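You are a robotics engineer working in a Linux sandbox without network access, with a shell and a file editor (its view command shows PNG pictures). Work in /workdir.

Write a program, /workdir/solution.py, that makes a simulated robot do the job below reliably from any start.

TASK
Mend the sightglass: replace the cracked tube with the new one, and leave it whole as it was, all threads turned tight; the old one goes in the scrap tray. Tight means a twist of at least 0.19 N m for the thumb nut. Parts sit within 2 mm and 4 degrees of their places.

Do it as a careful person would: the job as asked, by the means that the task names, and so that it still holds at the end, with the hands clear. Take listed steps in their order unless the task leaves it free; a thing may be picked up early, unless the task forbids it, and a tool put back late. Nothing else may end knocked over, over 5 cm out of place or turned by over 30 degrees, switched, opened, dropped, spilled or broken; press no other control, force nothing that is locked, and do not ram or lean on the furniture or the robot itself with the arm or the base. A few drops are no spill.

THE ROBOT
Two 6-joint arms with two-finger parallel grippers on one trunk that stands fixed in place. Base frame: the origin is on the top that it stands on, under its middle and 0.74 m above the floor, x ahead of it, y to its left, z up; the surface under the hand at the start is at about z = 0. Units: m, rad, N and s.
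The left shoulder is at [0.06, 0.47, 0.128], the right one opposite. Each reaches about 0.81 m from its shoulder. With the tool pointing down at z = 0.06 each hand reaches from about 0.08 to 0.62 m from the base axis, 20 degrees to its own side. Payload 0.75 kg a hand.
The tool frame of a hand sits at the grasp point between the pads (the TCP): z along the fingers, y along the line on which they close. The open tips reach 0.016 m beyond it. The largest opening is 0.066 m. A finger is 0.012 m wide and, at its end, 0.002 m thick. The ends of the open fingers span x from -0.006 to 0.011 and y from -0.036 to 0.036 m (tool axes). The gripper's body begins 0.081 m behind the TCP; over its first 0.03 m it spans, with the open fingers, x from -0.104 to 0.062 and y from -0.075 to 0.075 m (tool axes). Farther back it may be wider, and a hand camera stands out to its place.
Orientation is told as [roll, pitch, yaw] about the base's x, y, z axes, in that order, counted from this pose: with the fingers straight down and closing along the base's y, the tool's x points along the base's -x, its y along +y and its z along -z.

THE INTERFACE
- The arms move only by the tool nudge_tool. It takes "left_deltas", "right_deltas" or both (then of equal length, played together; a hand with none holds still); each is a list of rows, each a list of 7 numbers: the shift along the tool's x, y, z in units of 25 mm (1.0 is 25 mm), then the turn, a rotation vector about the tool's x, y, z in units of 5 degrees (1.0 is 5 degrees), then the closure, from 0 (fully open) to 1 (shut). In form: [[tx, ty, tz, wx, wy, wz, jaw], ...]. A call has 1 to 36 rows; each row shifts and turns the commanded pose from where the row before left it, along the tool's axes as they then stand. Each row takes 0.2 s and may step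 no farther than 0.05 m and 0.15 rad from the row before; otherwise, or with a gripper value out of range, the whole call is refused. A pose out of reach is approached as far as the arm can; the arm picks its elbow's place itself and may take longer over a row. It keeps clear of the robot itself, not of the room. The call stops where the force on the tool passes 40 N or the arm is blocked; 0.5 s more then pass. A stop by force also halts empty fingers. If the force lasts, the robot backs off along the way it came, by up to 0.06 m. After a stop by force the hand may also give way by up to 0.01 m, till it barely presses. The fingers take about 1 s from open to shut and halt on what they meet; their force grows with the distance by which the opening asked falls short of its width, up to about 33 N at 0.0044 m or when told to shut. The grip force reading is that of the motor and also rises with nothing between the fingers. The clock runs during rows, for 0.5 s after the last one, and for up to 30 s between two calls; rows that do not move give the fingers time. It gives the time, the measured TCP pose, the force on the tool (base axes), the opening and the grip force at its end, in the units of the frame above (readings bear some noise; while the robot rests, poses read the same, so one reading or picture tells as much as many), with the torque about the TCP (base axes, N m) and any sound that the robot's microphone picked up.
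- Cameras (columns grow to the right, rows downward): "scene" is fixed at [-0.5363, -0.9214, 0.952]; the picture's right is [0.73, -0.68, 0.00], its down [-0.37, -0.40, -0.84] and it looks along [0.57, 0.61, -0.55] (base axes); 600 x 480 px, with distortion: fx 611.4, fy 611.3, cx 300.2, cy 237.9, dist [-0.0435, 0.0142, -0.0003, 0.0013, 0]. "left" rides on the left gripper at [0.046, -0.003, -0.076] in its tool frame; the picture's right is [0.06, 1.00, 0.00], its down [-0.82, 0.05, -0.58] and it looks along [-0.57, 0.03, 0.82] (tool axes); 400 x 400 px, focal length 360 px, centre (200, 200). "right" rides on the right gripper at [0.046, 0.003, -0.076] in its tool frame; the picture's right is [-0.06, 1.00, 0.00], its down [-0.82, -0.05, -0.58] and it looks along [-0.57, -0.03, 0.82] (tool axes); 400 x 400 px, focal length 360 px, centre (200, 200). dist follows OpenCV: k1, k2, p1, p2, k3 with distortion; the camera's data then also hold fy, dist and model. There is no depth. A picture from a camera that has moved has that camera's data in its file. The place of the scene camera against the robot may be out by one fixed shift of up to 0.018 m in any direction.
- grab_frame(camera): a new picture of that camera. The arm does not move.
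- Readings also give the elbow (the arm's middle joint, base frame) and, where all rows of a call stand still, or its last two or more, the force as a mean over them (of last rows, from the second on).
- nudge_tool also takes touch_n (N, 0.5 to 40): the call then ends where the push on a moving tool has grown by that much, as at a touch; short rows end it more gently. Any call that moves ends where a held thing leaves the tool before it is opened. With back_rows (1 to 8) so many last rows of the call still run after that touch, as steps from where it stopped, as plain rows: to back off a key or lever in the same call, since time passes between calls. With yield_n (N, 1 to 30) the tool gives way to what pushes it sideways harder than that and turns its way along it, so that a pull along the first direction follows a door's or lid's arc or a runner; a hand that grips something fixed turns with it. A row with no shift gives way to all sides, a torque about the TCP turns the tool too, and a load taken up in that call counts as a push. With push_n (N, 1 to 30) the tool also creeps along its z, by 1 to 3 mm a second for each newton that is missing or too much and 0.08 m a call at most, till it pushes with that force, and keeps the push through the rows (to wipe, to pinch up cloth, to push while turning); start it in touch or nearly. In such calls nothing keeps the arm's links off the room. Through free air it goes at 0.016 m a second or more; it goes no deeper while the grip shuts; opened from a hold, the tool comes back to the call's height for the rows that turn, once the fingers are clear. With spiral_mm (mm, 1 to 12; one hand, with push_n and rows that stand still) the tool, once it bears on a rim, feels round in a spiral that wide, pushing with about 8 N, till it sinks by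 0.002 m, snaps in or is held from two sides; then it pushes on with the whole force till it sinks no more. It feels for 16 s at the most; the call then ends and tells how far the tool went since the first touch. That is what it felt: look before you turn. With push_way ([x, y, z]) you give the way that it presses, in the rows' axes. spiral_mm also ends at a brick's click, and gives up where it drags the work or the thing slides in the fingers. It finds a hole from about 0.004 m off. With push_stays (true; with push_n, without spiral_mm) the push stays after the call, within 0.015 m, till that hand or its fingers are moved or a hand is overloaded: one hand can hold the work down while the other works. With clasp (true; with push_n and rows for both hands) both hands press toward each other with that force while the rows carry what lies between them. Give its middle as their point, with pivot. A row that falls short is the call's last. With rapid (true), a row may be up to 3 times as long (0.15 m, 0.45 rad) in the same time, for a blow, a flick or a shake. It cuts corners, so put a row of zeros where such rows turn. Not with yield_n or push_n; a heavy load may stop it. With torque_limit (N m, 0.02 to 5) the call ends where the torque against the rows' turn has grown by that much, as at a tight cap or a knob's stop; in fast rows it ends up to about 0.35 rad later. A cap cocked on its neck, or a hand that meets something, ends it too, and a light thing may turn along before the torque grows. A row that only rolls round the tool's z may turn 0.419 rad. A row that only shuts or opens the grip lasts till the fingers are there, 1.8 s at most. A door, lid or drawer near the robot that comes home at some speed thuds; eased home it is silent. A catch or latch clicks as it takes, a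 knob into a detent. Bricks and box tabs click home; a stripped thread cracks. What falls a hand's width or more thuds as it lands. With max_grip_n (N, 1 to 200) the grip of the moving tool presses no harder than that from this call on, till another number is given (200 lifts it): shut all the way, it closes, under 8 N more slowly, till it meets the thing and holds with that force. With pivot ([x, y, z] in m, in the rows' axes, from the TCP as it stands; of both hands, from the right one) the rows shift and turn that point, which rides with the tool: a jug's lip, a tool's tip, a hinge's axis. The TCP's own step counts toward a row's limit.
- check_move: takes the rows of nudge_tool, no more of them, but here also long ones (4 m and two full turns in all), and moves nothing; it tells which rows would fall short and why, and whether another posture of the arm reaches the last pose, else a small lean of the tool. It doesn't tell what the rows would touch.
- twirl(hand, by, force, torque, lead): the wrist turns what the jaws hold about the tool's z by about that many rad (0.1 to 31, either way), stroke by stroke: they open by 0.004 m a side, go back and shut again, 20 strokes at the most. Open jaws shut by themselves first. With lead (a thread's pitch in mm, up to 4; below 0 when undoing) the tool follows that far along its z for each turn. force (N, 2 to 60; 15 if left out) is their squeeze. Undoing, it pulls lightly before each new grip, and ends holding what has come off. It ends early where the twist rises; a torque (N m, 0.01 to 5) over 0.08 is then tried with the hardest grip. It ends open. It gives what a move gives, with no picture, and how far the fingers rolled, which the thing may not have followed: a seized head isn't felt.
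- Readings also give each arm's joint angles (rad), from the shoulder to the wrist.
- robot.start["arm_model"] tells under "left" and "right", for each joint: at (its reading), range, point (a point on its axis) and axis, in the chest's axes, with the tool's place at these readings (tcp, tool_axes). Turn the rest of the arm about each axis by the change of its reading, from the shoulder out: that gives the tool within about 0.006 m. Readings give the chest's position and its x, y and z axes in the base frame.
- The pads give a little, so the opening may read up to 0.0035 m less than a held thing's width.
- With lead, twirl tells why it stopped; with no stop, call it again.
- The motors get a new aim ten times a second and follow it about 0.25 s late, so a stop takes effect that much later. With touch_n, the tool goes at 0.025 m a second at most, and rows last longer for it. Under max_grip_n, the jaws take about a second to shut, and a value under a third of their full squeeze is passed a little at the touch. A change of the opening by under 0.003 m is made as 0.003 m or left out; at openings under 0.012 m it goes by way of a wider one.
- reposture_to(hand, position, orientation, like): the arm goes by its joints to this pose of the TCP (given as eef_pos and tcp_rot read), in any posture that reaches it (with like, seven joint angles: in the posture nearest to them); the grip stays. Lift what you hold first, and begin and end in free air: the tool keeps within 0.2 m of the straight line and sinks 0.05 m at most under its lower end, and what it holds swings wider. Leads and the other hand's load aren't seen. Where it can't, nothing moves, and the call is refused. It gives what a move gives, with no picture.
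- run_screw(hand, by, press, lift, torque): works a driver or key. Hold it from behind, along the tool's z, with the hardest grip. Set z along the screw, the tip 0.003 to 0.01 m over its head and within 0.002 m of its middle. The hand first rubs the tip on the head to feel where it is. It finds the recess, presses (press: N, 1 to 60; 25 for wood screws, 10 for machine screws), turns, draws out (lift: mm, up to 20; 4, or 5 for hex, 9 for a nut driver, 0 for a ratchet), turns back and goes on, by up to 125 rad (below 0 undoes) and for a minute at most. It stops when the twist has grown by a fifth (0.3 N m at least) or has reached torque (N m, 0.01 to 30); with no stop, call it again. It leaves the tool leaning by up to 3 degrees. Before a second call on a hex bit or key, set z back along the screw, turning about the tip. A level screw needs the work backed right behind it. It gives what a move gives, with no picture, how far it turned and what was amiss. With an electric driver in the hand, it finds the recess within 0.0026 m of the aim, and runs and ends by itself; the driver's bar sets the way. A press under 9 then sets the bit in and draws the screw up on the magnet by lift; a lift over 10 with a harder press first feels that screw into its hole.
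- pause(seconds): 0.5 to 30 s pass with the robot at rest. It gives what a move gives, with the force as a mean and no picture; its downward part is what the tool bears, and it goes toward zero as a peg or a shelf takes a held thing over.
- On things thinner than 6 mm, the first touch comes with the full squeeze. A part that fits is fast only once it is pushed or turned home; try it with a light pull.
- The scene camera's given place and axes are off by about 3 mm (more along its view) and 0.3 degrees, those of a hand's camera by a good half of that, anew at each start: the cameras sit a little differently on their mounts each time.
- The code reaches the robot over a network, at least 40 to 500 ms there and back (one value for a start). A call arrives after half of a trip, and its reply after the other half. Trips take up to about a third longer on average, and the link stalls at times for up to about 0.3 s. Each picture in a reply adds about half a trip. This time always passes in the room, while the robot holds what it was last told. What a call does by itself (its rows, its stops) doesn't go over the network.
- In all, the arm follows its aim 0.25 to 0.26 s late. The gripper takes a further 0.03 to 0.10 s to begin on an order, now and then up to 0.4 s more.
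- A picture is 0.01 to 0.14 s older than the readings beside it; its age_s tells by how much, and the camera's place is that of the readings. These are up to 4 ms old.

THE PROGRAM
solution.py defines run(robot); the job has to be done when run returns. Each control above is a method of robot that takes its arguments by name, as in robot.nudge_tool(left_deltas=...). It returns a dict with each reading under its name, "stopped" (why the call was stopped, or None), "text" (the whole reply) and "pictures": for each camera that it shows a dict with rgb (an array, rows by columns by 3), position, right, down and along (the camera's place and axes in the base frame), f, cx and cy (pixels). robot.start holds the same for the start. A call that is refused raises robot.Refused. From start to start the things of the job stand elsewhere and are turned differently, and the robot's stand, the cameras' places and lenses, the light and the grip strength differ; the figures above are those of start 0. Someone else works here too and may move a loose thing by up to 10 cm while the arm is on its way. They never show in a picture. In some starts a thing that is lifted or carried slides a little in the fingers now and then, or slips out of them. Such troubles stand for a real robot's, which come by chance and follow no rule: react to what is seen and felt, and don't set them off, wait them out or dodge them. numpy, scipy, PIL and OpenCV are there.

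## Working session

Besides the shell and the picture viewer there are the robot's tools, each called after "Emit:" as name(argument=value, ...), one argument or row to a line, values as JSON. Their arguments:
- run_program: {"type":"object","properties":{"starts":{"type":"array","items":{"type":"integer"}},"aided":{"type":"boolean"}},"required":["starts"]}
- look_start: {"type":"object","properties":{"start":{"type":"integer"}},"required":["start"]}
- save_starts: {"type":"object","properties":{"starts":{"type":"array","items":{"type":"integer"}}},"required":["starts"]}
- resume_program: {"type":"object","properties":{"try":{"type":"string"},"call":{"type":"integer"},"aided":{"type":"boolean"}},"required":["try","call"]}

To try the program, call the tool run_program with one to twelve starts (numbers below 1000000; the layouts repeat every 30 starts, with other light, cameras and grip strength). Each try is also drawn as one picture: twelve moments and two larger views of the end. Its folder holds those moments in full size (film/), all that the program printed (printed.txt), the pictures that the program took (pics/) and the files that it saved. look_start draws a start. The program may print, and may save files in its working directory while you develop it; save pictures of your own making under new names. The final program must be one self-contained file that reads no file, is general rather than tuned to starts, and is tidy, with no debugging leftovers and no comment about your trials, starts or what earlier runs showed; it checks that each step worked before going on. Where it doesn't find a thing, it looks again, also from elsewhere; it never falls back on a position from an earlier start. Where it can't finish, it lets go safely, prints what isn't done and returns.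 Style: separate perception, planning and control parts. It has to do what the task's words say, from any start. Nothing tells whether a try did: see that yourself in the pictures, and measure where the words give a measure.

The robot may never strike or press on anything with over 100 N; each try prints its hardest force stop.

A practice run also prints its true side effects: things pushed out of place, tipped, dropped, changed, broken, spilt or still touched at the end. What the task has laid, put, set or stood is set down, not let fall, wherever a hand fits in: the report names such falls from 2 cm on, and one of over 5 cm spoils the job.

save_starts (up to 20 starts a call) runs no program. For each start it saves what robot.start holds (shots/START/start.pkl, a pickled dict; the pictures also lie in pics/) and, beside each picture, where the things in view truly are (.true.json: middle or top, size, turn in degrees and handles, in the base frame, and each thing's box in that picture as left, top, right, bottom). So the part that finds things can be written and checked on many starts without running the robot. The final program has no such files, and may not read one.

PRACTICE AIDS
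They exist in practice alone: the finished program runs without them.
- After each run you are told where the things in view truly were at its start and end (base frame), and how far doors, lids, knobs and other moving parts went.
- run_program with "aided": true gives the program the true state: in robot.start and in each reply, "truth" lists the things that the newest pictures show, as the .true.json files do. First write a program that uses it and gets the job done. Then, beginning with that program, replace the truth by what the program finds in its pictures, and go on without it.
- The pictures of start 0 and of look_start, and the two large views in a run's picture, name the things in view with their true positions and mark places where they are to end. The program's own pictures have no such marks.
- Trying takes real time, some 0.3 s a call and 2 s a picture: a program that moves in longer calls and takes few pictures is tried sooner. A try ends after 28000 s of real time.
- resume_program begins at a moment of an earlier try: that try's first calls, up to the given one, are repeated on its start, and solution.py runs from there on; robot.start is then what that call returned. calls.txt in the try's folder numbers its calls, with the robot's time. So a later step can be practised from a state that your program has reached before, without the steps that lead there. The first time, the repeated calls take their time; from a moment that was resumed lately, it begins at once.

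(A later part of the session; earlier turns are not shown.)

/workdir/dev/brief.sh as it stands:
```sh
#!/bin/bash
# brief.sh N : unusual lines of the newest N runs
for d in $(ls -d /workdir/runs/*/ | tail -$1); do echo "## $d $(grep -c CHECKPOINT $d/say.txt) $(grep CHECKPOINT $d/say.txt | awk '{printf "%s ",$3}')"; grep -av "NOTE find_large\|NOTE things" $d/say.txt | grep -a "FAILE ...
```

Emit:
run_program(
  starts=[171,172,173,174,175,176,177,178,179,180,181,182],
  aided=true,
)

```text
start 171: the program ran to its end; ended at 1516 s after 954 calls; force stops 0; side effects: none; picture: runs/050_start171/film.png
truly, at the start (base frame, m): rubber seal middle [0.17, 0.11, 0.063], turned -90.0 degrees; new tube middle [0.166, 0.247, 0.038], turned -177.0 degrees; top flange middle [0.17, 0.11, 0.152], turned -90.0 degrees; thumb nut middle [0.214, 0.11, 0.164], turned -90.0 degrees; thumb nut middle [0.148, 0.148, 0.164], turned -90.0 degrees; thumb nut middle [0.148, 0.072, 0.164], turned -90.0 degrees; cracked tube middle [0.17, 0.11, 0.099], turned -90.0 degrees; scrap tray top [0.261, -0.157, 0.004], turned -57.0 degrees; leaflet middle [0.405, 0.292, 0.133], turned -97.0 degrees; scrap tray middle [0.261, -0.157, 0.02], turned -57.0 degrees
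truly, at the end (base frame, m): rubber seal middle [0.171, 0.111, 0.063], turned -89.0 degrees; new tube middle [0.17, 0.111, 0.099], turned 122.0 degrees; rubber seal middle [0.17, 0.11, 0.134], turned -120.0 degrees; top flange middle [0.17, 0.109, 0.152], turned -90.0 degrees; thumb nut middle [0.214, 0.11, 0.164], turned 155.0 degrees; thumb nut middle [0.148, 0.148, 0.163], turned -156.0 degrees; thumb nut middle [0.148, 0.072, 0.163], turned 82.0 degrees; cracked tube middle [0.26, -0.155, 0.042], turned -119.0 degrees; scrap tray top [0.261, -0.157, 0.004], turned -57.0 degrees; leaflet middle [0.405, 0.292, 0.133], turned -97.0 degrees

start 172: the program ran to its end; ended at 1518 s after 1003 calls; force stops 0; side effects: none; picture: runs/050_start172/film.png
truly, at the start (base frame, m): rubber seal middle [0.17, 0.11, 0.063], turned -90.0 degrees; new tube middle [-0.006, 0.256, 0.038], turned -114.0 degrees; top flange middle [0.17, 0.11, 0.152], turned -90.0 degrees; thumb nut middle [0.214, 0.11, 0.164], turned -90.0 degrees; thumb nut middle [0.148, 0.148, 0.164], turned -90.0 degrees; thumb nut middle [0.148, 0.072, 0.164], turned -90.0 degrees; cracked tube middle [0.17, 0.11, 0.099], turned -90.0 degrees; scrap tray top [0.317, -0.196, 0.004], turned -51.0 degrees; leaflet middle [0.413, 0.362, 0.133], turned -96.0 degrees; scrap tray middle [0.317, -0.196, 0.02], turned -51.0 degrees
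truly, at the end (base frame, m): rubber seal middle [0.17, 0.109, 0.063], turned -89.0 degrees; new tube middle [0.17, 0.108, 0.099], turned -82.0 degrees; rubber seal middle [0.169, 0.108, 0.134], turned -165.0 degrees; top flange middle [0.17, 0.109, 0.152], turned -90.0 degrees; thumb nut middle [0.214, 0.11, 0.164], turned -138.0 degrees; thumb nut middle [0.148, 0.148, 0.163], turned 100.0 degrees; thumb nut middle [0.148, 0.072, 0.164], turned -33.0 degrees; cracked tube middle [0.319, -0.191, 0.042], turned -119.0 degrees; scrap tray top [0.317, -0.195, 0.004], turned -51.0 degrees; leaflet middle [0.413, 0.362, 0.133], turned -96.0 degrees; scrap tray middle [0.317, -0.195, 0.02], turned -51.0 degrees

start 173: the program ran to its end; ended at 1327 s after 845 calls; force stops 0; side effects: none; picture: runs/050_start173/film.png
truly, at the start (base frame, m): rubber seal middle [0.17, 0.11, 0.063], turned -90.0 degrees; new tube middle [0.233, 0.245, 0.038], turned -115.0 degrees; top flange middle [0.17, 0.11, 0.152], turned -90.0 degrees; thumb nut middle [0.214, 0.11, 0.164], turned -90.0 degrees; thumb nut middle [0.148, 0.148, 0.164], turned -90.0 degrees; thumb nut middle [0.148, 0.072, 0.164], turned -90.0 degrees; cracked tube middle [0.17, 0.11, 0.099], turned -90.0 degrees; scrap tray top [0.148, -0.211, 0.004], turned -86.0 degrees; leaflet middle [0.406, 0.325, 0.133], turned -90.0 degrees; scrap tray middle [0.148, -0.211, 0.02], turned -86.0 degrees
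truly, at the end (base frame, m): rubber seal middle [0.169, 0.109, 0.063], turned -91.0 degrees; new tube middle [0.169, 0.109, 0.099], turned -131.0 degrees; rubber seal middle [0.168, 0.109, 0.134], turned -121.0 degrees; top flange middle [0.17, 0.109, 0.153], turned -90.0 degrees; thumb nut middle [0.214, 0.11, 0.164], turned 153.0 degrees; thumb nut middle [0.148, 0.148, 0.164], turned -106.0 degrees; thumb nut middle [0.148, 0.072, 0.164], turned 134.0 degrees; cracked tube middle [0.148, -0.208, 0.042], turned -75.0 degrees; scrap tray top [0.148, -0.211, 0.004], turned -86.0 degrees; leaflet middle [0.406, 0.325, 0.133], turned -90.0 degrees; scrap tray middle [0.148, -0.211, 0.02], turned -86.0 degrees

start 174: the program ran to its end; ended at 1549 s after 841 calls; force stops 0; side effects: none; picture: runs/050_start174/film.png
truly, at the start (base frame, m): rubber seal middle [0.17, 0.06, 0.063], turned -90.0 degrees; new tube middle [0.327, 0.037, 0.038], turned -118.0 degrees; top flange middle [0.17, 0.06, 0.152], turned -90.0 degrees; thumb nut middle [0.214, 0.06, 0.164], turned -90.0 degrees; thumb nut middle [0.148, 0.098, 0.164], turned -90.0 degrees; thumb nut middle [0.148, 0.022, 0.164], turned -90.0 degrees; cracked tube middle [0.17, 0.06, 0.099], turned -90.0 degrees; scrap tray top [0.326, -0.267, 0.004], turned -113.0 degrees; leaflet middle [0.471, 0.311, 0.133], turned -86.0 degrees; scrap tray middle [0.326, -0.267, 0.02], turned -113.0 degrees
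truly, at the end (base frame, m): rubber seal middle [0.169, 0.061, 0.063], turned -88.0 degrees; new tube middle [0.169, 0.06, 0.099], turned -179.0 degrees; rubber seal middle [0.169, 0.06, 0.134], turned -107.0 degrees; top flange middle [0.17, 0.06, 0.152], turned -90.0 degrees; thumb nut middle [0.214, 0.06, 0.164], turned -60.0 degrees; thumb nut middle [0.148, 0.098, 0.164], turned -68.0 degrees; thumb nut middle [0.148, 0.022, 0.164], turned -56.0 degrees; cracked tube middle [0.327, -0.269, 0.042], turned -89.0 degrees; scrap tray top [0.326, -0.267, 0.004], turned -113.0 degrees; leaflet middle [0.471, 0.311, 0.133], turned -86.0 degrees; scrap tray middle [0.326, -0.267, 0.02], turned -113.0 degrees

start 175: the program ran to its end; ended at 1603 s after 928 calls; force stops 0; side effects: none; picture: runs/050_start175/film.png
truly, at the start (base frame, m): new tube middle [0.292, 0.306, 0.038], turned 10.0 degrees; top flange middle [0.22, 0.11, 0.152], turned -90.0 degrees; thumb nut middle [0.264, 0.11, 0.164], turned -90.0 degrees; thumb nut middle [0.198, 0.148, 0.164], turned -90.0 degrees; thumb nut middle [0.198, 0.072, 0.164], turned -90.0 degrees; cracked tube middle [0.22, 0.11, 0.099], turned -90.0 degrees; scrap tray top [0.213, -0.079, 0.004], turned -85.0 degrees; leaflet middle [0.503, 0.311, 0.133], turned -85.0 degrees
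truly, at the end (base frame, m): new tube middle [0.221, 0.109, 0.099], turned -19.0 degrees; rubber seal middle [0.221, 0.109, 0.135], turned -109.0 degrees; top flange middle [0.221, 0.109, 0.153], turned -90.0 degrees; thumb nut middle [0.264, 0.11, 0.164], turned 134.0 degrees; thumb nut middle [0.198, 0.148, 0.164], turned 125.0 degrees; thumb nut middle [0.198, 0.072, 0.164], turned -120.0 degrees; cracked tube middle [0.216, -0.08, 0.042], turned -120.0 degrees; scrap tray top [0.213, -0.079, 0.004], turned -85.0 degrees; leaflet middle [0.503, 0.311, 0.133], turned -85.0 degrees

start 176: the program ran to its end; ended at 1743 s after 904 calls; force stops 0; side effects: none; picture: runs/050_start176/film.png
truly, at the start (base frame, m): new tube middle [0.128, 0.221, 0.038], turned -178.0 degrees; top flange middle [0.12, 0.06, 0.152], turned -90.0 degrees; thumb nut middle [0.164, 0.06, 0.164], turned -90.0 degrees; thumb nut middle [0.098, 0.098, 0.164], turned -90.0 degrees; thumb nut middle [0.098, 0.022, 0.164], turned -90.0 degrees; cracked tube middle [0.12, 0.06, 0.099], turned -90.0 degrees; scrap tray top [0.197, -0.144, 0.004], turned -94.0 degrees; leaflet middle [0.346, 0.306, 0.133], turned -76.0 degrees
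truly, at the end (base frame, m): rubber seal middle [0.12, 0.06, 0.063], turned -91.0 degrees; new tube middle [0.12, 0.061, 0.099], turned 135.0 degrees; rubber seal middle [0.12, 0.061, 0.134], turned -89.0 degrees; top flange middle [0.12, 0.06, 0.152], turned -90.0 degrees; thumb nut middle [0.164, 0.06, 0.164], turned -96.0 degrees; thumb nut middle [0.098, 0.098, 0.164], turned -29.0 degrees; thumb nut middle [0.098, 0.022, 0.164], turned -108.0 degrees; cracked tube middle [0.199, -0.144, 0.042], turned -44.0 degrees; leaflet middle [0.346, 0.306, 0.133], turned -76.0 degrees

start 177: the program ran to its end; ended at 1350 s after 848 calls; force stops 0; side effects: none; picture: runs/050_start177/film.png
truly, at the start (base frame, m): new tube middle [0.288, 0.275, 0.038], turned 146.0 degrees; top flange middle [0.22, 0.11, 0.152], turned -90.0 degrees; thumb nut middle [0.264, 0.11, 0.164], turned -90.0 degrees; thumb nut middle [0.198, 0.148, 0.164], turned -90.0 degrees; thumb nut middle [0.198, 0.072, 0.164], turned -90.0 degrees; cracked tube middle [0.22, 0.11, 0.099], turned -90.0 degrees; scrap tray top [0.246, -0.216, 0.004], turned -123.0 degrees; leaflet middle [0.506, 0.252, 0.133], turned -81.0 degrees; scrap tray middle [0.246, -0.216, 0.02], turned -123.0 degrees
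truly, at the end (base frame, m): rubber seal middle [0.22, 0.109, 0.063], turned -88.0 degrees; new tube middle [0.22, 0.109, 0.099], turned 115.0 degrees; rubber seal middle [0.22, 0.11, 0.134], turned -118.0 degrees; top flange middle [0.22, 0.111, 0.152], turned -90.0 degrees; thumb nut middle [0.264, 0.11, 0.164], turned -147.0 degrees; thumb nut middle [0.198, 0.148, 0.164], turned -45.0 degrees; thumb nut middle [0.198, 0.072, 0.164], turned -56.0 degrees; cracked tube middle [0.249, -0.215, 0.042], turned -115.0 degrees; scrap tray middle [0.246, -0.216, 0.02], turned -123.0 degrees; leaflet middle [0.506, 0.252, 0.133], turned -81.0 degrees

start 178: the program ran to its end; ended at 1746 s after 904 calls; force stops 0; side effects: none; picture: runs/050_start178/film.png
truly, at the start (base frame, m): new tube middle [0.183, 0.305, 0.038], turned -12.0 degrees; top flange middle [0.17, 0.11, 0.152], turned -90.0 degrees; thumb nut middle [0.214, 0.11, 0.164], turned -90.0 degrees; thumb nut middle [0.148, 0.148, 0.164], turned -90.0 degrees; thumb nut middle [0.148, 0.072, 0.164], turned -90.0 degrees; cracked tube middle [0.17, 0.11, 0.099], turned -90.0 degrees; scrap tray top [0.252, -0.155, 0.004], turned -124.0 degrees; leaflet middle [0.463, 0.228, 0.133], turned -92.0 degrees; scrap tray middle [0.252, -0.155, 0.02], turned -124.0 degrees
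truly, at the end (base frame, m): new tube middle [0.171, 0.109, 0.099], turned -44.0 degrees; rubber seal middle [0.17, 0.109, 0.134], turned -90.0 degrees; top flange middle [0.17, 0.111, 0.152], turned -90.0 degrees; thumb nut middle [0.214, 0.11, 0.164], turned -59.0 degrees; thumb nut middle [0.148, 0.148, 0.164], turned -23.0 degrees; thumb nut middle [0.148, 0.072, 0.164], turned -79.0 degrees; cracked tube middle [0.254, -0.149, 0.042], turned -104.0 degrees; leaflet middle [0.463, 0.228, 0.133], turned -92.0 degrees

start 179: the program ran to its end; ended at 1475 s after 875 calls; force stops 0; side effects: none; picture: runs/050_start179/film.png
truly, at the start (base frame, m): new tube middle [0.21, 0.479, 0.038], turned -43.0 degrees; top flange middle [0.17, 0.11, 0.152], turned -90.0 degrees; thumb nut middle [0.214, 0.11, 0.164], turned -90.0 degrees; thumb nut middle [0.148, 0.148, 0.164], turned -90.0 degrees; thumb nut middle [0.148, 0.072, 0.164], turned -90.0 degrees; cracked tube middle [0.17, 0.11, 0.099], turned -90.0 degrees; scrap tray top [0.158, -0.096, 0.004], turned -116.0 degrees; leaflet middle [0.445, 0.289, 0.133], turned -74.0 degrees
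truly, at the end (base frame, m): new tube middle [0.17, 0.11, 0.099], turned -60.0 degrees; top flange middle [0.17, 0.11, 0.152], turned -90.0 degrees; thumb nut middle [0.214, 0.11, 0.164], turned -67.0 degrees; thumb nut middle [0.148, 0.148, 0.164], turned -30.0 degrees; thumb nut middle [0.148, 0.072, 0.164], turned -23.0 degrees; cracked tube middle [0.16, -0.093, 0.042], turned -85.0 degrees; scrap tray top [0.158, -0.096, 0.004], turned -116.0 degrees; leaflet middle [0.445, 0.289, 0.133], turned -74.0 degrees

start 180: the program ran to its end; ended at 1581 s after 899 calls; force stops 0; side effects: none; picture: runs/050_start180/film.png
truly, at the start (base frame, m): rubber seal middle [0.22, 0.11, 0.063], turned -90.0 degrees; new tube middle [0.271, 0.253, 0.038], turned 127.0 degrees; top flange middle [0.22, 0.11, 0.152], turned -90.0 degrees; thumb nut middle [0.264, 0.11, 0.164], turned -90.0 degrees; thumb nut middle [0.198, 0.148, 0.164], turned -90.0 degrees; thumb nut middle [0.198, 0.072, 0.164], turned -90.0 degrees; cracked tube middle [0.22, 0.11, 0.099], turned -90.0 degrees; scrap tray top [0.143, -0.185, 0.004], turned -78.0 degrees; leaflet middle [0.513, 0.299, 0.133], turned -92.0 degrees
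truly, at the end (base frame, m): rubber seal middle [0.22, 0.11, 0.063], turned -90.0 degrees; new tube middle [0.221, 0.109, 0.099], turned 111.0 degrees; top flange middle [0.22, 0.109, 0.152], turned -90.0 degrees; thumb nut middle [0.264, 0.11, 0.163], turned 152.0 degrees; thumb nut middle [0.198, 0.148, 0.164], turned 154.0 degrees; thumb nut middle [0.198, 0.072, 0.163], turned 154.0 degrees; cracked tube middle [0.142, -0.188, 0.042], turned -95.0 degrees; scrap tray top [0.143, -0.185, 0.004], turned -78.0 degrees; leaflet middle [0.513, 0.299, 0.133], turned -92.0 degrees; scrap tray middle [0.143, -0.185, 0.02], turned -78.0 degrees

start 181: the program ran to its end; ended at 1307 s after 836 calls; force stops 0; side effects: none; picture: runs/050_start181/film.png
truly, at the start (base frame, m): rubber seal middle [0.22, 0.11, 0.063], turned -90.0 degrees; new tube middle [0.276, 0.314, 0.038], turned -121.0 degrees; top flange middle [0.22, 0.11, 0.152], turned -90.0 degrees; thumb nut middle [0.264, 0.11, 0.164], turned -90.0 degrees; thumb nut middle [0.198, 0.148, 0.164], turned -90.0 degrees; thumb nut middle [0.198, 0.072, 0.164], turned -90.0 degrees; cracked tube middle [0.22, 0.11, 0.099], turned -90.0 degrees; scrap tray top [0.287, -0.086, 0.004], turned -70.0 degrees; leaflet middle [0.488, 0.256, 0.133], turned -89.0 degrees; scrap tray middle [0.287, -0.086, 0.02], turned -70.0 degrees
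truly, at the end (base frame, m): rubber seal middle [0.22, 0.109, 0.063], turned -91.0 degrees; new tube middle [0.22, 0.109, 0.099], turned -151.0 degrees; rubber seal middle [0.22, 0.109, 0.134], turned -122.0 degrees; top flange middle [0.22, 0.11, 0.152], turned -90.0 degrees; thumb nut middle [0.264, 0.11, 0.164], turned -108.0 degrees; thumb nut middle [0.198, 0.148, 0.164], turned -36.0 degrees; thumb nut middle [0.198, 0.072, 0.164], turned -42.0 degrees; cracked tube middle [0.285, -0.082, 0.042], turned -121.0 degrees; scrap tray top [0.287, -0.086, 0.004], turned -70.0 degrees; leaflet middle [0.488, 0.256, 0.133], turned -89.0 degrees

start 182: the program ran to its end; ended at 1434 s after 943 calls; force stops 0; side effects: none; picture: runs/050_start182/film.png
truly, at the start (base frame, m): new tube middle [0.177, 0.252, 0.038], turned 138.0 degrees; top flange middle [0.17, 0.11, 0.152], turned -90.0 degrees; thumb nut middle [0.214, 0.11, 0.164], turned -90.0 degrees; thumb nut middle [0.148, 0.148, 0.164], turned -90.0 degrees; thumb nut middle [0.148, 0.072, 0.164], turned -90.0 degrees; cracked tube middle [0.17, 0.11, 0.099], turned -90.0 degrees; scrap tray top [0.119, -0.193, 0.004], turned -103.0 degrees; leaflet middle [0.454, 0.189, 0.133], turned -87.0 degrees
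truly, at the end (base frame, m): new tube middle [0.17, 0.109, 0.099], turned 138.0 degrees; rubber seal middle [0.17, 0.109, 0.134], turned -140.0 degrees; top flange middle [0.17, 0.109, 0.153], turned -90.0 degrees; thumb nut middle [0.214, 0.11, 0.164], turned 178.0 degrees; thumb nut middle [0.148, 0.148, 0.164], turned -65.0 degrees; thumb nut middle [0.148, 0.072, 0.164], turned 159.0 degrees; cracked tube middle [0.118, -0.19, 0.042], turned -76.0 degrees; leaflet middle [0.454, 0.189, 0.133], turned -87.0 degrees; scrap tray middle [0.119, -0.193, 0.02], turned -103.0 degrees
```

```bash
cd /workdir && dev/brief.sh 12 200 6
```

```text
## /workdir/runs/050_start171/ 12 19 34 195 234 268 318 352 384 436 619 897 954 
[388] locate ['top flange'] False t655 p [ 10.2  228.47 115.22] yaw-15  w65.7 Fz-1 Tz-0.01 TRUE [-0.009, 0.173] foot 0.0 tilt 0
[392] NOTE seek top flange [  9.6  230.26   0.  ] [ -4.67 171.25   0.74]
## /workdir/runs/050_start172/ 12 19 34 197 235 269 321 362 413 454 632 949 1003 
## /workdir/runs/050_start173/ 12 19 34 193 232 270 324 363 406 449 630 789 845 
## /workdir/runs/050_start174/ 12 19 34 196 231 263 316 355 391 432 607 785 841 
## /workdir/runs/050_start175/ 12 19 34 207 252 287 348 386 445 484 665 874 928 
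[398] grasp ['upper seal'] False t729 p [187.79 311.36  70.58] yaw15  w22.0 Fz-7 Tz-0.01 TRUE [0.139, 0.237] foot 0.0 tilt 180
[402] locate ['upper seal'] False t732 p [187.86 310.85 112.52] yaw15  w65.5 Fz-3 Tz-0.03 
[406] NOTE seek upper seal [189.84 288.34  -0.83] [138.89 242.85  -0.03]
[460]   hold top flange [-1.81 -2.16 -3.12  3.34 -0.04 -1.22] NOTE slid
## /workdir/runs/050_start176/ 12 19 34 217 253 289 348 385 429 473 670 847 904 
## /workdir/runs/050_start177/ 12 19 46 216 257 293 349 380 416 455 631 792 848 
[34] locate ['new tube'] False t60 p [112.44 317.65 221.19] yaw-60  w66.0 Fz4 Tz0.01 TRUE [0.288, 0.275] foot 0.0 tilt 0
[38] locate ['new tube'] False t64 p [111.68 198.92 220.34] yaw-60  w66.0 Fz-2 Tz0.02 TRUE [0.288, 0.275] foot 0.0 tilt 0
[42] locate ['new tube'] False t67 p [ 30.89 325.06 222.14] yaw-90  w66.0 Fz4 Tz0.02 TRUE [0.288, 0.275] foot 0.0 tilt 0
[46] NOTE seek new tube [150. 250.   0.] [287.   267.89   0.05]
## /workdir/runs/050_start178/ 12 19 34 204 245 286 341 384 418 458 653 849 904 
## /workdir/runs/050_start179/ 12 19 34 198 235 276 332 374 424 465 637 819 875 
## /workdir/runs/050_start180/ 12 19 34 191 229 266 321 356 411 452 643 843 899 
[368] grasp ['upper seal'] False t682 p [242.2  370.78  72.56] yaw30  w22.0 Fz-7 Tz-0.03 TRUE [0.243, 0.277] foot 0.0 tilt 180
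[372] locate ['upper seal'] False t684 p [241.51 371.24 111.88] yaw31  w65.8 Fz0 Tz0.02 TRUE [0.221, 0.109] foot 0.058 tilt 0
[376] NOTE seek upper seal [250.26 350.41  -0.31] [235.71 276.93  -0.  ]
## /workdir/runs/050_start181/ 12 19 34 206 240 276 329 367 399 439 608 776 836 
## /workdir/runs/050_start182/ 12 19 34 214 249 280 400 434 469 516 702 883 943 
[317]   hold cracked tube [-6.14 -1.03 -2.92  0.83 -4.04 -0.03] NOTE slid
[317] NOTE cling
```

```bash
cd /workdir && cat src/10_geometry.py src/20_parts.py
```

```text
from contextlib import suppress

import cv2
import numpy as np
from scipy import ndimage
from scipy.spatial.transform import Rotation

# --------------------------------------------------------------------------------------
# Geometry
# --------------------------------------------------------------------------------------

MM = 0.001
DEG = np.pi / 180
TURN = 2 * np.pi
FINGERS_DOWN = np.diag([-1.0, 1.0, -1.0])
BLUE_LINE = 2


def rot(vector):
    return cv2.Rodrigues(np.asarray(vector, float))[0]


def rotvec(matrix):
    return Rotation.from_matrix(matrix).as_rotvec()


def pose(position=(0, 0, 0), axes=None):
    T = np.eye(4)
    T[:3, 3] = position
    if axes is not None:
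        T[:3, :3] = axes
    return T


def inverse(T):
    return pose(-T[:3, :3].T @ T[:3, 3], T[:3, :3].T)


def apply(T, points):
    return np.asarray(points) @ T[:3, :3].T + T[:3, 3]


def orthonormal(matrix):
    u, _, v = np.linalg.svd(np.asarray(matrix, float))
    return u @ v


def upright(x, y, z=0.0, yaw=0.0):
    return pose((x, y, z), rot((0, 0, yaw)))


def pointing_down(position, yaw):
    return pose(position, rot((0, 0, yaw)) @ FINGERS_DOWN)


def raised(T, height):
    return pose((0, 0, height)) @ T


def at_height(T, z):
    return raised(T, z - T[2, 3])


def displaced(T, step):
    """T shifted by step[:3] and turned about its own origin by step[3:], in outer axes."""
    return pose(T[:3, 3] + step[:3], rot(step[3:]) @ T[:3, :3])


def gap(start, goal):
    """The step that displaces start to goal."""
    return np.r_[goal[:3, 3] - start[:3, 3], rotvec(goal[:3, :3] @ start[:3, :3].T)]


def heading(T):
    """Turn about the vertical, for parts and for a hand that points down alike."""
    return np.arctan2(-T[0, 1], T[1, 1])


def tilt(T):
    return np.arccos(min(1.0, abs(T[2, 2])))


def wrapped(angle, period=TURN):
    return (angle + period / 2) % period - period / 2


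def direction(angle):
    return np.array([np.cos(angle), np.sin(angle), 0.0])


def grid(centre, reach, step):
    """Places on a level square round centre."""
    x, y = np.meshgrid(*[np.arange(-r, r + step / 2, step) for r in np.broadcast_to(reach, 2)])
    return np.c_[x.ravel(), y.ravel(), 0 * x.ravel()] + centre


def spread(shift, turn):
    """Six standard deviations of a pose, each given as one number or as three."""
    return np.r_[np.broadcast_to(shift, 3), np.broadcast_to(turn, 3)] + 1e-7


class Shape:
    """A rigid thing made of parallel cylinders, with the edges that show in pictures.

    solids   (x, y, inner radius, outer radius, bottom, top): these hide what lies behind
    circles  (x, y, radius, z, contrast)
    walls    (x, y, radius, bottom, top, contrast): the two outlines of a cylinder
    lines    (from, to, contrast)
    blocks   (outward normals, offsets): convex lumps, which do so too
    contrast is +1 where the outside is brighter, -1 where it is darker, 0 for either, and
    BLUE_LINE for a printed line.
    """

    def __init__(self, solids=(), circles=(), walls=(), lines=(), blocks=(), opaque=True):
        self.solids, self.circles, self.walls = list(solids), list(circles), list(walls)
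        self.lines, self.blocks, self.opaque = list(lines), list(blocks), opaque

    def __add__(self, other):
        return Shape(self.solids + other.solids, self.circles + other.circles,
                     self.walls + other.walls, self.lines + other.lines,
                     self.blocks + other.blocks, self.opaque and other.opaque)

    def distance(self, points):
        """How far each point is from the thing, with its bores counted as filled."""
        x, y, z = np.asarray(points).T
        gaps = [np.maximum(np.hypot(x - cx, y - cy) - outer, np.maximum(z0 - z, z - z1))
                for cx, cy, _, outer, z0, z1 in self.solids]
        gaps += [(points @ normals.T - offsets).max(1) for normals, offsets in self.blocks]
        return np.min(gaps, axis=0)

    def hull(self):
        """Points round the rims of the solids."""
        ring = np.array([direction(a) for a in np.arange(0, 360, 15) * DEG])
        return np.concatenate([ring * outer + (x, y, z) for x, y, _, outer, *ends in self.solids
                               for z in ends])

    def edges(self, eye, step):
        """Points on the edges as seen from eye: place, tangent, outward way, contrast."""
        runs = [(np.zeros((0, 3)), 0, 0, 0)]
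        for x, y, r, z, contrast in self.circles:
            a = np.linspace(0, TURN, max(16, int(TURN * r / step)), endpoint=False)
            out = np.c_[np.cos(a), np.sin(a), 0 * a]
            runs.append((out * r + (x, y, z), np.cross((0, 0, 1), out), out, contrast))
        for x, y, r, z0, z1, contrast in self.walls:
            dx, dy = eye[0] - x, eye[1] - y
            half = np.arccos(r / max(np.hypot(dx, dy), r))
            n = max(2, int((z1 - z0) / step))
            rise = np.outer(z0 + (z1 - z0) * (np.arange(n) + 0.5) / n, (0, 0, 1))
            for side in (half, -half):
                out = direction(np.arctan2(dy, dx) + side)
                runs.append((rise + out * r + (x, y, 0), (0, 0, 1), out, contrast))
        for a, b, contrast in self.lines:
            way = np.subtract(b, a)
            n = max(2, int(np.linalg.norm(way) / step))
            along = way / np.linalg.norm(way)
            runs.append((a + np.outer((np.arange(n) + 0.5) / n, way), along,
                         np.cross(along, (0, 0, 1)), contrast))
        points, tangents, outward = (
            np.concatenate([np.broadcast_to(run[k], run[0].shape) for run in runs])
            for k in range(3))
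        return points, tangents, outward, np.concatenate([np.full(len(r[0]), r[3]) for r in runs])

    def hides(self, points, eye, skin=0.3 * MM):
        """Which points lie behind this thing, as seen from eye."""
        ray = eye - points
        rise = np.where(abs(ray[:, 2]) < 1e-9, 1e-9, ray[:, 2])
        run = (ray[:, :2] ** 2).sum(1) + 1e-12
        hidden = np.zeros(len(points), bool)
        for x, y, inner, outer, z0, z1 in self.solids if self.opaque else ():
            a, b = (z0 + skin - points[:, 2]) / rise, (z1 - skin - points[:, 2]) / rise
            first, last = np.clip(np.minimum(a, b), 0, 1), np.clip(np.maximum(a, b), 0, 1)
            origin = points[:, :2] - (x, y)
            closest = np.clip(-(origin * ray[:, :2]).sum(1) / run, first, last)
            near, enter, leave = (np.hypot(*(origin + ray[:, :2] * t[:, None]).T)
                                  for t in (closest, first, last))
            in_wall = np.maximum(enter, leave) > inner + skin * (inner > 0)
            hidden |= (last > first) & (near < outer - skin) & in_wall
        for normals, offsets in self.blocks:
            outside, closing = points @ normals.T - offsets + skin, -ray @ normals.T
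            crossing = outside / np.where(abs(closing) < 1e-9, 1e-9, closing)
            first = np.where(closing >= 0, crossing, 0).max(1)
            hidden |= np.where(closing < 0, crossing, 1).min(1) > np.maximum(first, 0)
        return hidden


class Body:
    """A shape at a pose. With a spread, a fit to pictures may move it by about that much."""

    def __init__(self, shape, T, spread=None):
        self.shape, self.T, self.spread = shape, T, spread
        self.support = 0.0
        self.points = 0
        self.information = None


# --------------------------------------------------------------------------------------
# The parts. Each has its origin in the middle of its foot.
# --------------------------------------------------------------------------------------

THIRDS = np.arange(3) * 120 * DEG
ROD_PLACES = [0.044 * direction(angle) for angle in THIRDS]
NUT_SEAT, THREAD_START, ROD_TOP, PITCH = 0.146, 0.152, 0.160, 0.001
TRAY_FLOOR = 0.004


def polygon(corners, contrast=0):
    return Shape(lines=[(corners[k - 1], corners[k], contrast) for k in range(len(corners))])


def box(half_x, half_y, top):
    corners = [(x * half_x, y * half_y, top) for x, y in ((1, 1), (-1, 1), (-1, -1), (1, -1))]
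    block = np.r_[np.eye(3), -np.eye(3)[:2]], np.array([half_x, half_y, top, half_x, half_y])
    return polygon(corners) + Shape(blocks=[block])


def nut_shape():
    knob, stem, foot, neck, top = 0.0125, 0.0075, 0.009, 0.0225, 0.036
    return Shape([(0, 0, 0, 0.012, neck, top), (0, 0, 0, stem, 0, neck), (0, 0, 0, foot, 0, 0.003)],
                 [(0, 0, 0.012, top, 1), (0, 0, knob, neck, 1), (0, 0, foot, 0.002, 0)],
                 [(0, 0, knob, 0.024, 0.035, 1), (0, 0, stem, 0.004, neck, 0)])


def flange_shape():
    bore, lip, rim = 0.0173, 0.0252, 0.0539
    return Shape([(0, 0, bore, rim, 0.005, 0.011), (0, 0, bore, 0.0193, 0.011, 0.030),
                  (0, 0, bore, lip, 0.030, 0.0337)],
                 [(0, 0, rim, 0.011, 0), (0, 0, rim, 0.005, 0), (0, 0, lip, 0.0337, 0),
                  (0, 0, bore, 0.0337, 1)]
                 + [(x, y, 0.0034, 0.011, 0) for x, y, _ in ROD_PLACES])


def stand_shape():
    rim, rod, shelf = 0.0539, 0.0029, 0.0594
    rods = Shape([(x, y, 0, rod, shelf, ROD_TOP) for x, y, _ in ROD_PLACES],
                 [(x, y, rod, ROD_TOP - 0.0003, 0) for x, y, _ in ROD_PLACES],
                 [(x, y, rod, shelf, ROD_TOP, 0) for x, y, _ in ROD_PLACES])
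    return rods + box(0.0601, 0.0697, 0.006) + Shape(
        [(0, 0, 0, rim, 0.0535, shelf), (0, 0, 0, 0.02, 0, 0.0535)], [(0, 0, rim, shelf, 0)])


def seal_shape():
    hole, skirt, outer, lid, top = 0.0179, 0.0225, 0.025, 0.008, 0.011
    return Shape([(0, 0, skirt, outer, 0, top), (0, 0, hole, outer, lid, top)],
                 [(0, 0, outer, top, 0), (0, 0, outer, 0, 0), (0, 0, hole, top, 0),
                  (0, 0, hole, lid, 0)])


def tube_shape(clear):
    inner, outer, top = 0.0183, 0.0219, 0.0755
    rings = [(0, 0, outer, z, BLUE_LINE) for z in (0.0147, 0.038, 0.0623)]
    return Shape([(0, 0, inner, outer, 0, top)],
                 [(0, 0, outer, top, 0), (0, 0, outer, 0, 0)] + (rings if clear else []),
                 [(0, 0, outer, 0, top, 0)], opaque=not clear)


def leaflet_shape():
    half, front, ridge, top = 0.21, -0.096, 0.055, 0.265
    face = np.array([0, -top, ridge - front]) / np.hypot(top, ridge - front)
    normals = np.array([face, (1, 0, 0), (-1, 0, 0), (0, 1, 0), (0, 0, 1)])
    corners = [(-half, front, 0.004), (half, front, 0.004), (half, ridge, top), (-half, ridge, top)]
    offsets = np.array([face @ corners[0], half, half, -front, top])
    return polygon(corners) + Shape(blocks=[(normals, offsets)])


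NUT, FLANGE, STAND = nut_shape(), flange_shape(), stand_shape()
NEW_TUBE, OLD_TUBE = tube_shape(True), tube_shape(False)
UPPER_SEAL, LOWER_SEAL = seal_shape(), Shape([(0, 0, 0.0225, 0.025, 0, 0.011)])
TRAY, LEAFLET = box(0.0746, 0.0597, 0.036), leaflet_shape()
MAST = Shape([(0, 0, 0, 0.047, 0, 0.05), (0, 0, 0, 0.033, 0, 0.11)]
             + [(0.023 - z / 3, 0, 0, 0.025, z, z + 0.05) for z in np.arange(0.11, 0.5, 0.05)])
BELL = Shape([(0, 0, 0, 0.032, 0, 0.032)])
ARM_BASE = Shape([(0, 0, 0, 0.10, 0, 0.02), (0, 0, 0, 0.062, 0, 0.18)])

# The outline of one finger as its camera sees it, in tool axes, from its gripping face.
FINGER = np.array([[17.3, 23.8, -30.0], [8.2, 3.1, 16.5], [8.2, 0.0, 16.5],
                   [-1.5, 0.0, 16.5], [-21.7, 5.7, -40.0]]) * MM
FINGER_TIP = 0.0165
PADS = np.array([0, 0, FINGER_TIP / 2])
JAW_TRAVEL = 0.066


def finger_outlines(opening):
    return [FINGER * (1, side, 1) + (0, side * opening / 2, 0) for side in (-1, 1)]


def fingers_shape(opening):
    return Shape(lines=[(outline[k], outline[k + 1], 0)
                        for outline in finger_outlines(opening) for k in (0, 2, 3)])


def hand_hull(opening):
    """Points on the fingers and under the gripper's body, in tool axes."""
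    tip, root = np.linspace((8, 3, 16), (-2, 3, 16), 5), np.linspace((25, 45, -81), (-36, 45, -81), 5)
    finger = np.linspace(tip, root, 12).reshape(-1, 3) * MM + (0, opening / 2, 0)
    return np.concatenate([finger, finger * (1, -1, 1),
                           grid((-0.021, 0, -0.081), (0.083, 0.075), 0.015),
                           grid((-0.025, 0, -0.115), (0.105, 0.075), 0.03)])


class Part(Body):
    """A thing that the hands handle, with the way it is gripped.

    The TCP stands height above its foot and offset from its axis, in tool axes. The jaws
    come down with the given opening and read width when they hold it.
    """

    GRIPS = {NUT: (0.039, (0, 0, 0), 0.036, 0.0245),
             FLANGE: (0.036, (0, 0, 0), 0.066, 0.0483),
             NEW_TUBE: (0.075, (0, 0, 0), 0.058, 0.0427),
             OLD_TUBE: (0.075, (0, 0, 0), 0.056, 0.0427),
             UPPER_SEAL: (0.023, (-0.0033, 0.0215, 0), 0.022, 0.007)}

    def __init__(self, name, shape, T):
        super().__init__(shape, T)
        self.name = name
        self.height, self.offset, self.opening, self.width = self.GRIPS[shape]
        self.hold = None

    def same_turn(self, T):
        """The heading of the hand for holding the part at T just as it last held it."""
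        return heading(T @ inverse(self.hold))

    def grip_pose(self, yaw, T=None, lean=0.0):
        """The tool's pose for gripping the part where it is, or where it would be at T."""
        middle = apply(self.T if T is None else T, (0, 0, self.height))
        leaning = pose(PADS, rot((0, lean, 0))) @ pose(-PADS)
        return pointing_down(middle, yaw) @ leaning @ pose(self.offset)

    def held_pose(self, yaw, T):
        """The tool's pose, turned to yaw, that holds the part upright at T."""
        tool = inverse(self.hold)
        return upright(*T[:3, 3], yaw - heading(tool)) @ tool


class Glass:
    """The sight glass and the parts that sit in it."""

    SEATS = {OLD_TUBE: 0.061, NEW_TUBE: 0.061, UPPER_SEAL: 0.129, FLANGE: 0.136}

    def __init__(self, stand, tube=OLD_TUBE):
        self.stand = Body(STAND, stand)
        self.lower_seal = Body(LOWER_SEAL, raised(stand, 0.058))
        self.tube = Part("cracked tube", tube, raised(stand, self.SEATS[tube]))
        self.upper_seal = Part("upper seal", UPPER_SEAL, raised(stand, self.SEATS[UPPER_SEAL]))
        self.flange = Part("top flange", FLANGE, raised(stand, self.SEATS[FLANGE]))
        self.nuts = [Part("thumb nut", NUT, stand @ pose(place + (0, 0, NUT_SEAT)))
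                     for place in ROD_PLACES]
        self.rod_yaws = heading(stand) + THIRDS
        self.seated = [self.tube, self.upper_seal, self.flange, *self.nuts]

    def seat(self, part):
        """Where a part belongs; for a nut, where it meets the thread of its rod."""
        if part.shape is NUT:
            return self.stand.T @ pose(ROD_PLACES[self.nuts.index(part)] + (0, 0, THREAD_START))
        if part.shape is UPPER_SEAL:
            return pose(apply(self.tube.T, (0, 0, self.SEATS[UPPER_SEAL] - self.SEATS[NEW_TUBE])))
        return raised(self.stand.T, self.SEATS[part.shape])

    def home(self, part):
        """Where a part is to end."""
        return at_height(self.seat(part), NUT_SEAT) if part.shape is NUT else self.seat(part)

    def bodies(self):
        return [self.stand, self.lower_seal, *self.seated]

    def remove(self, part):
        self.seated.remove(part)

    def add(self, part):
        self.seated.append(part)
```

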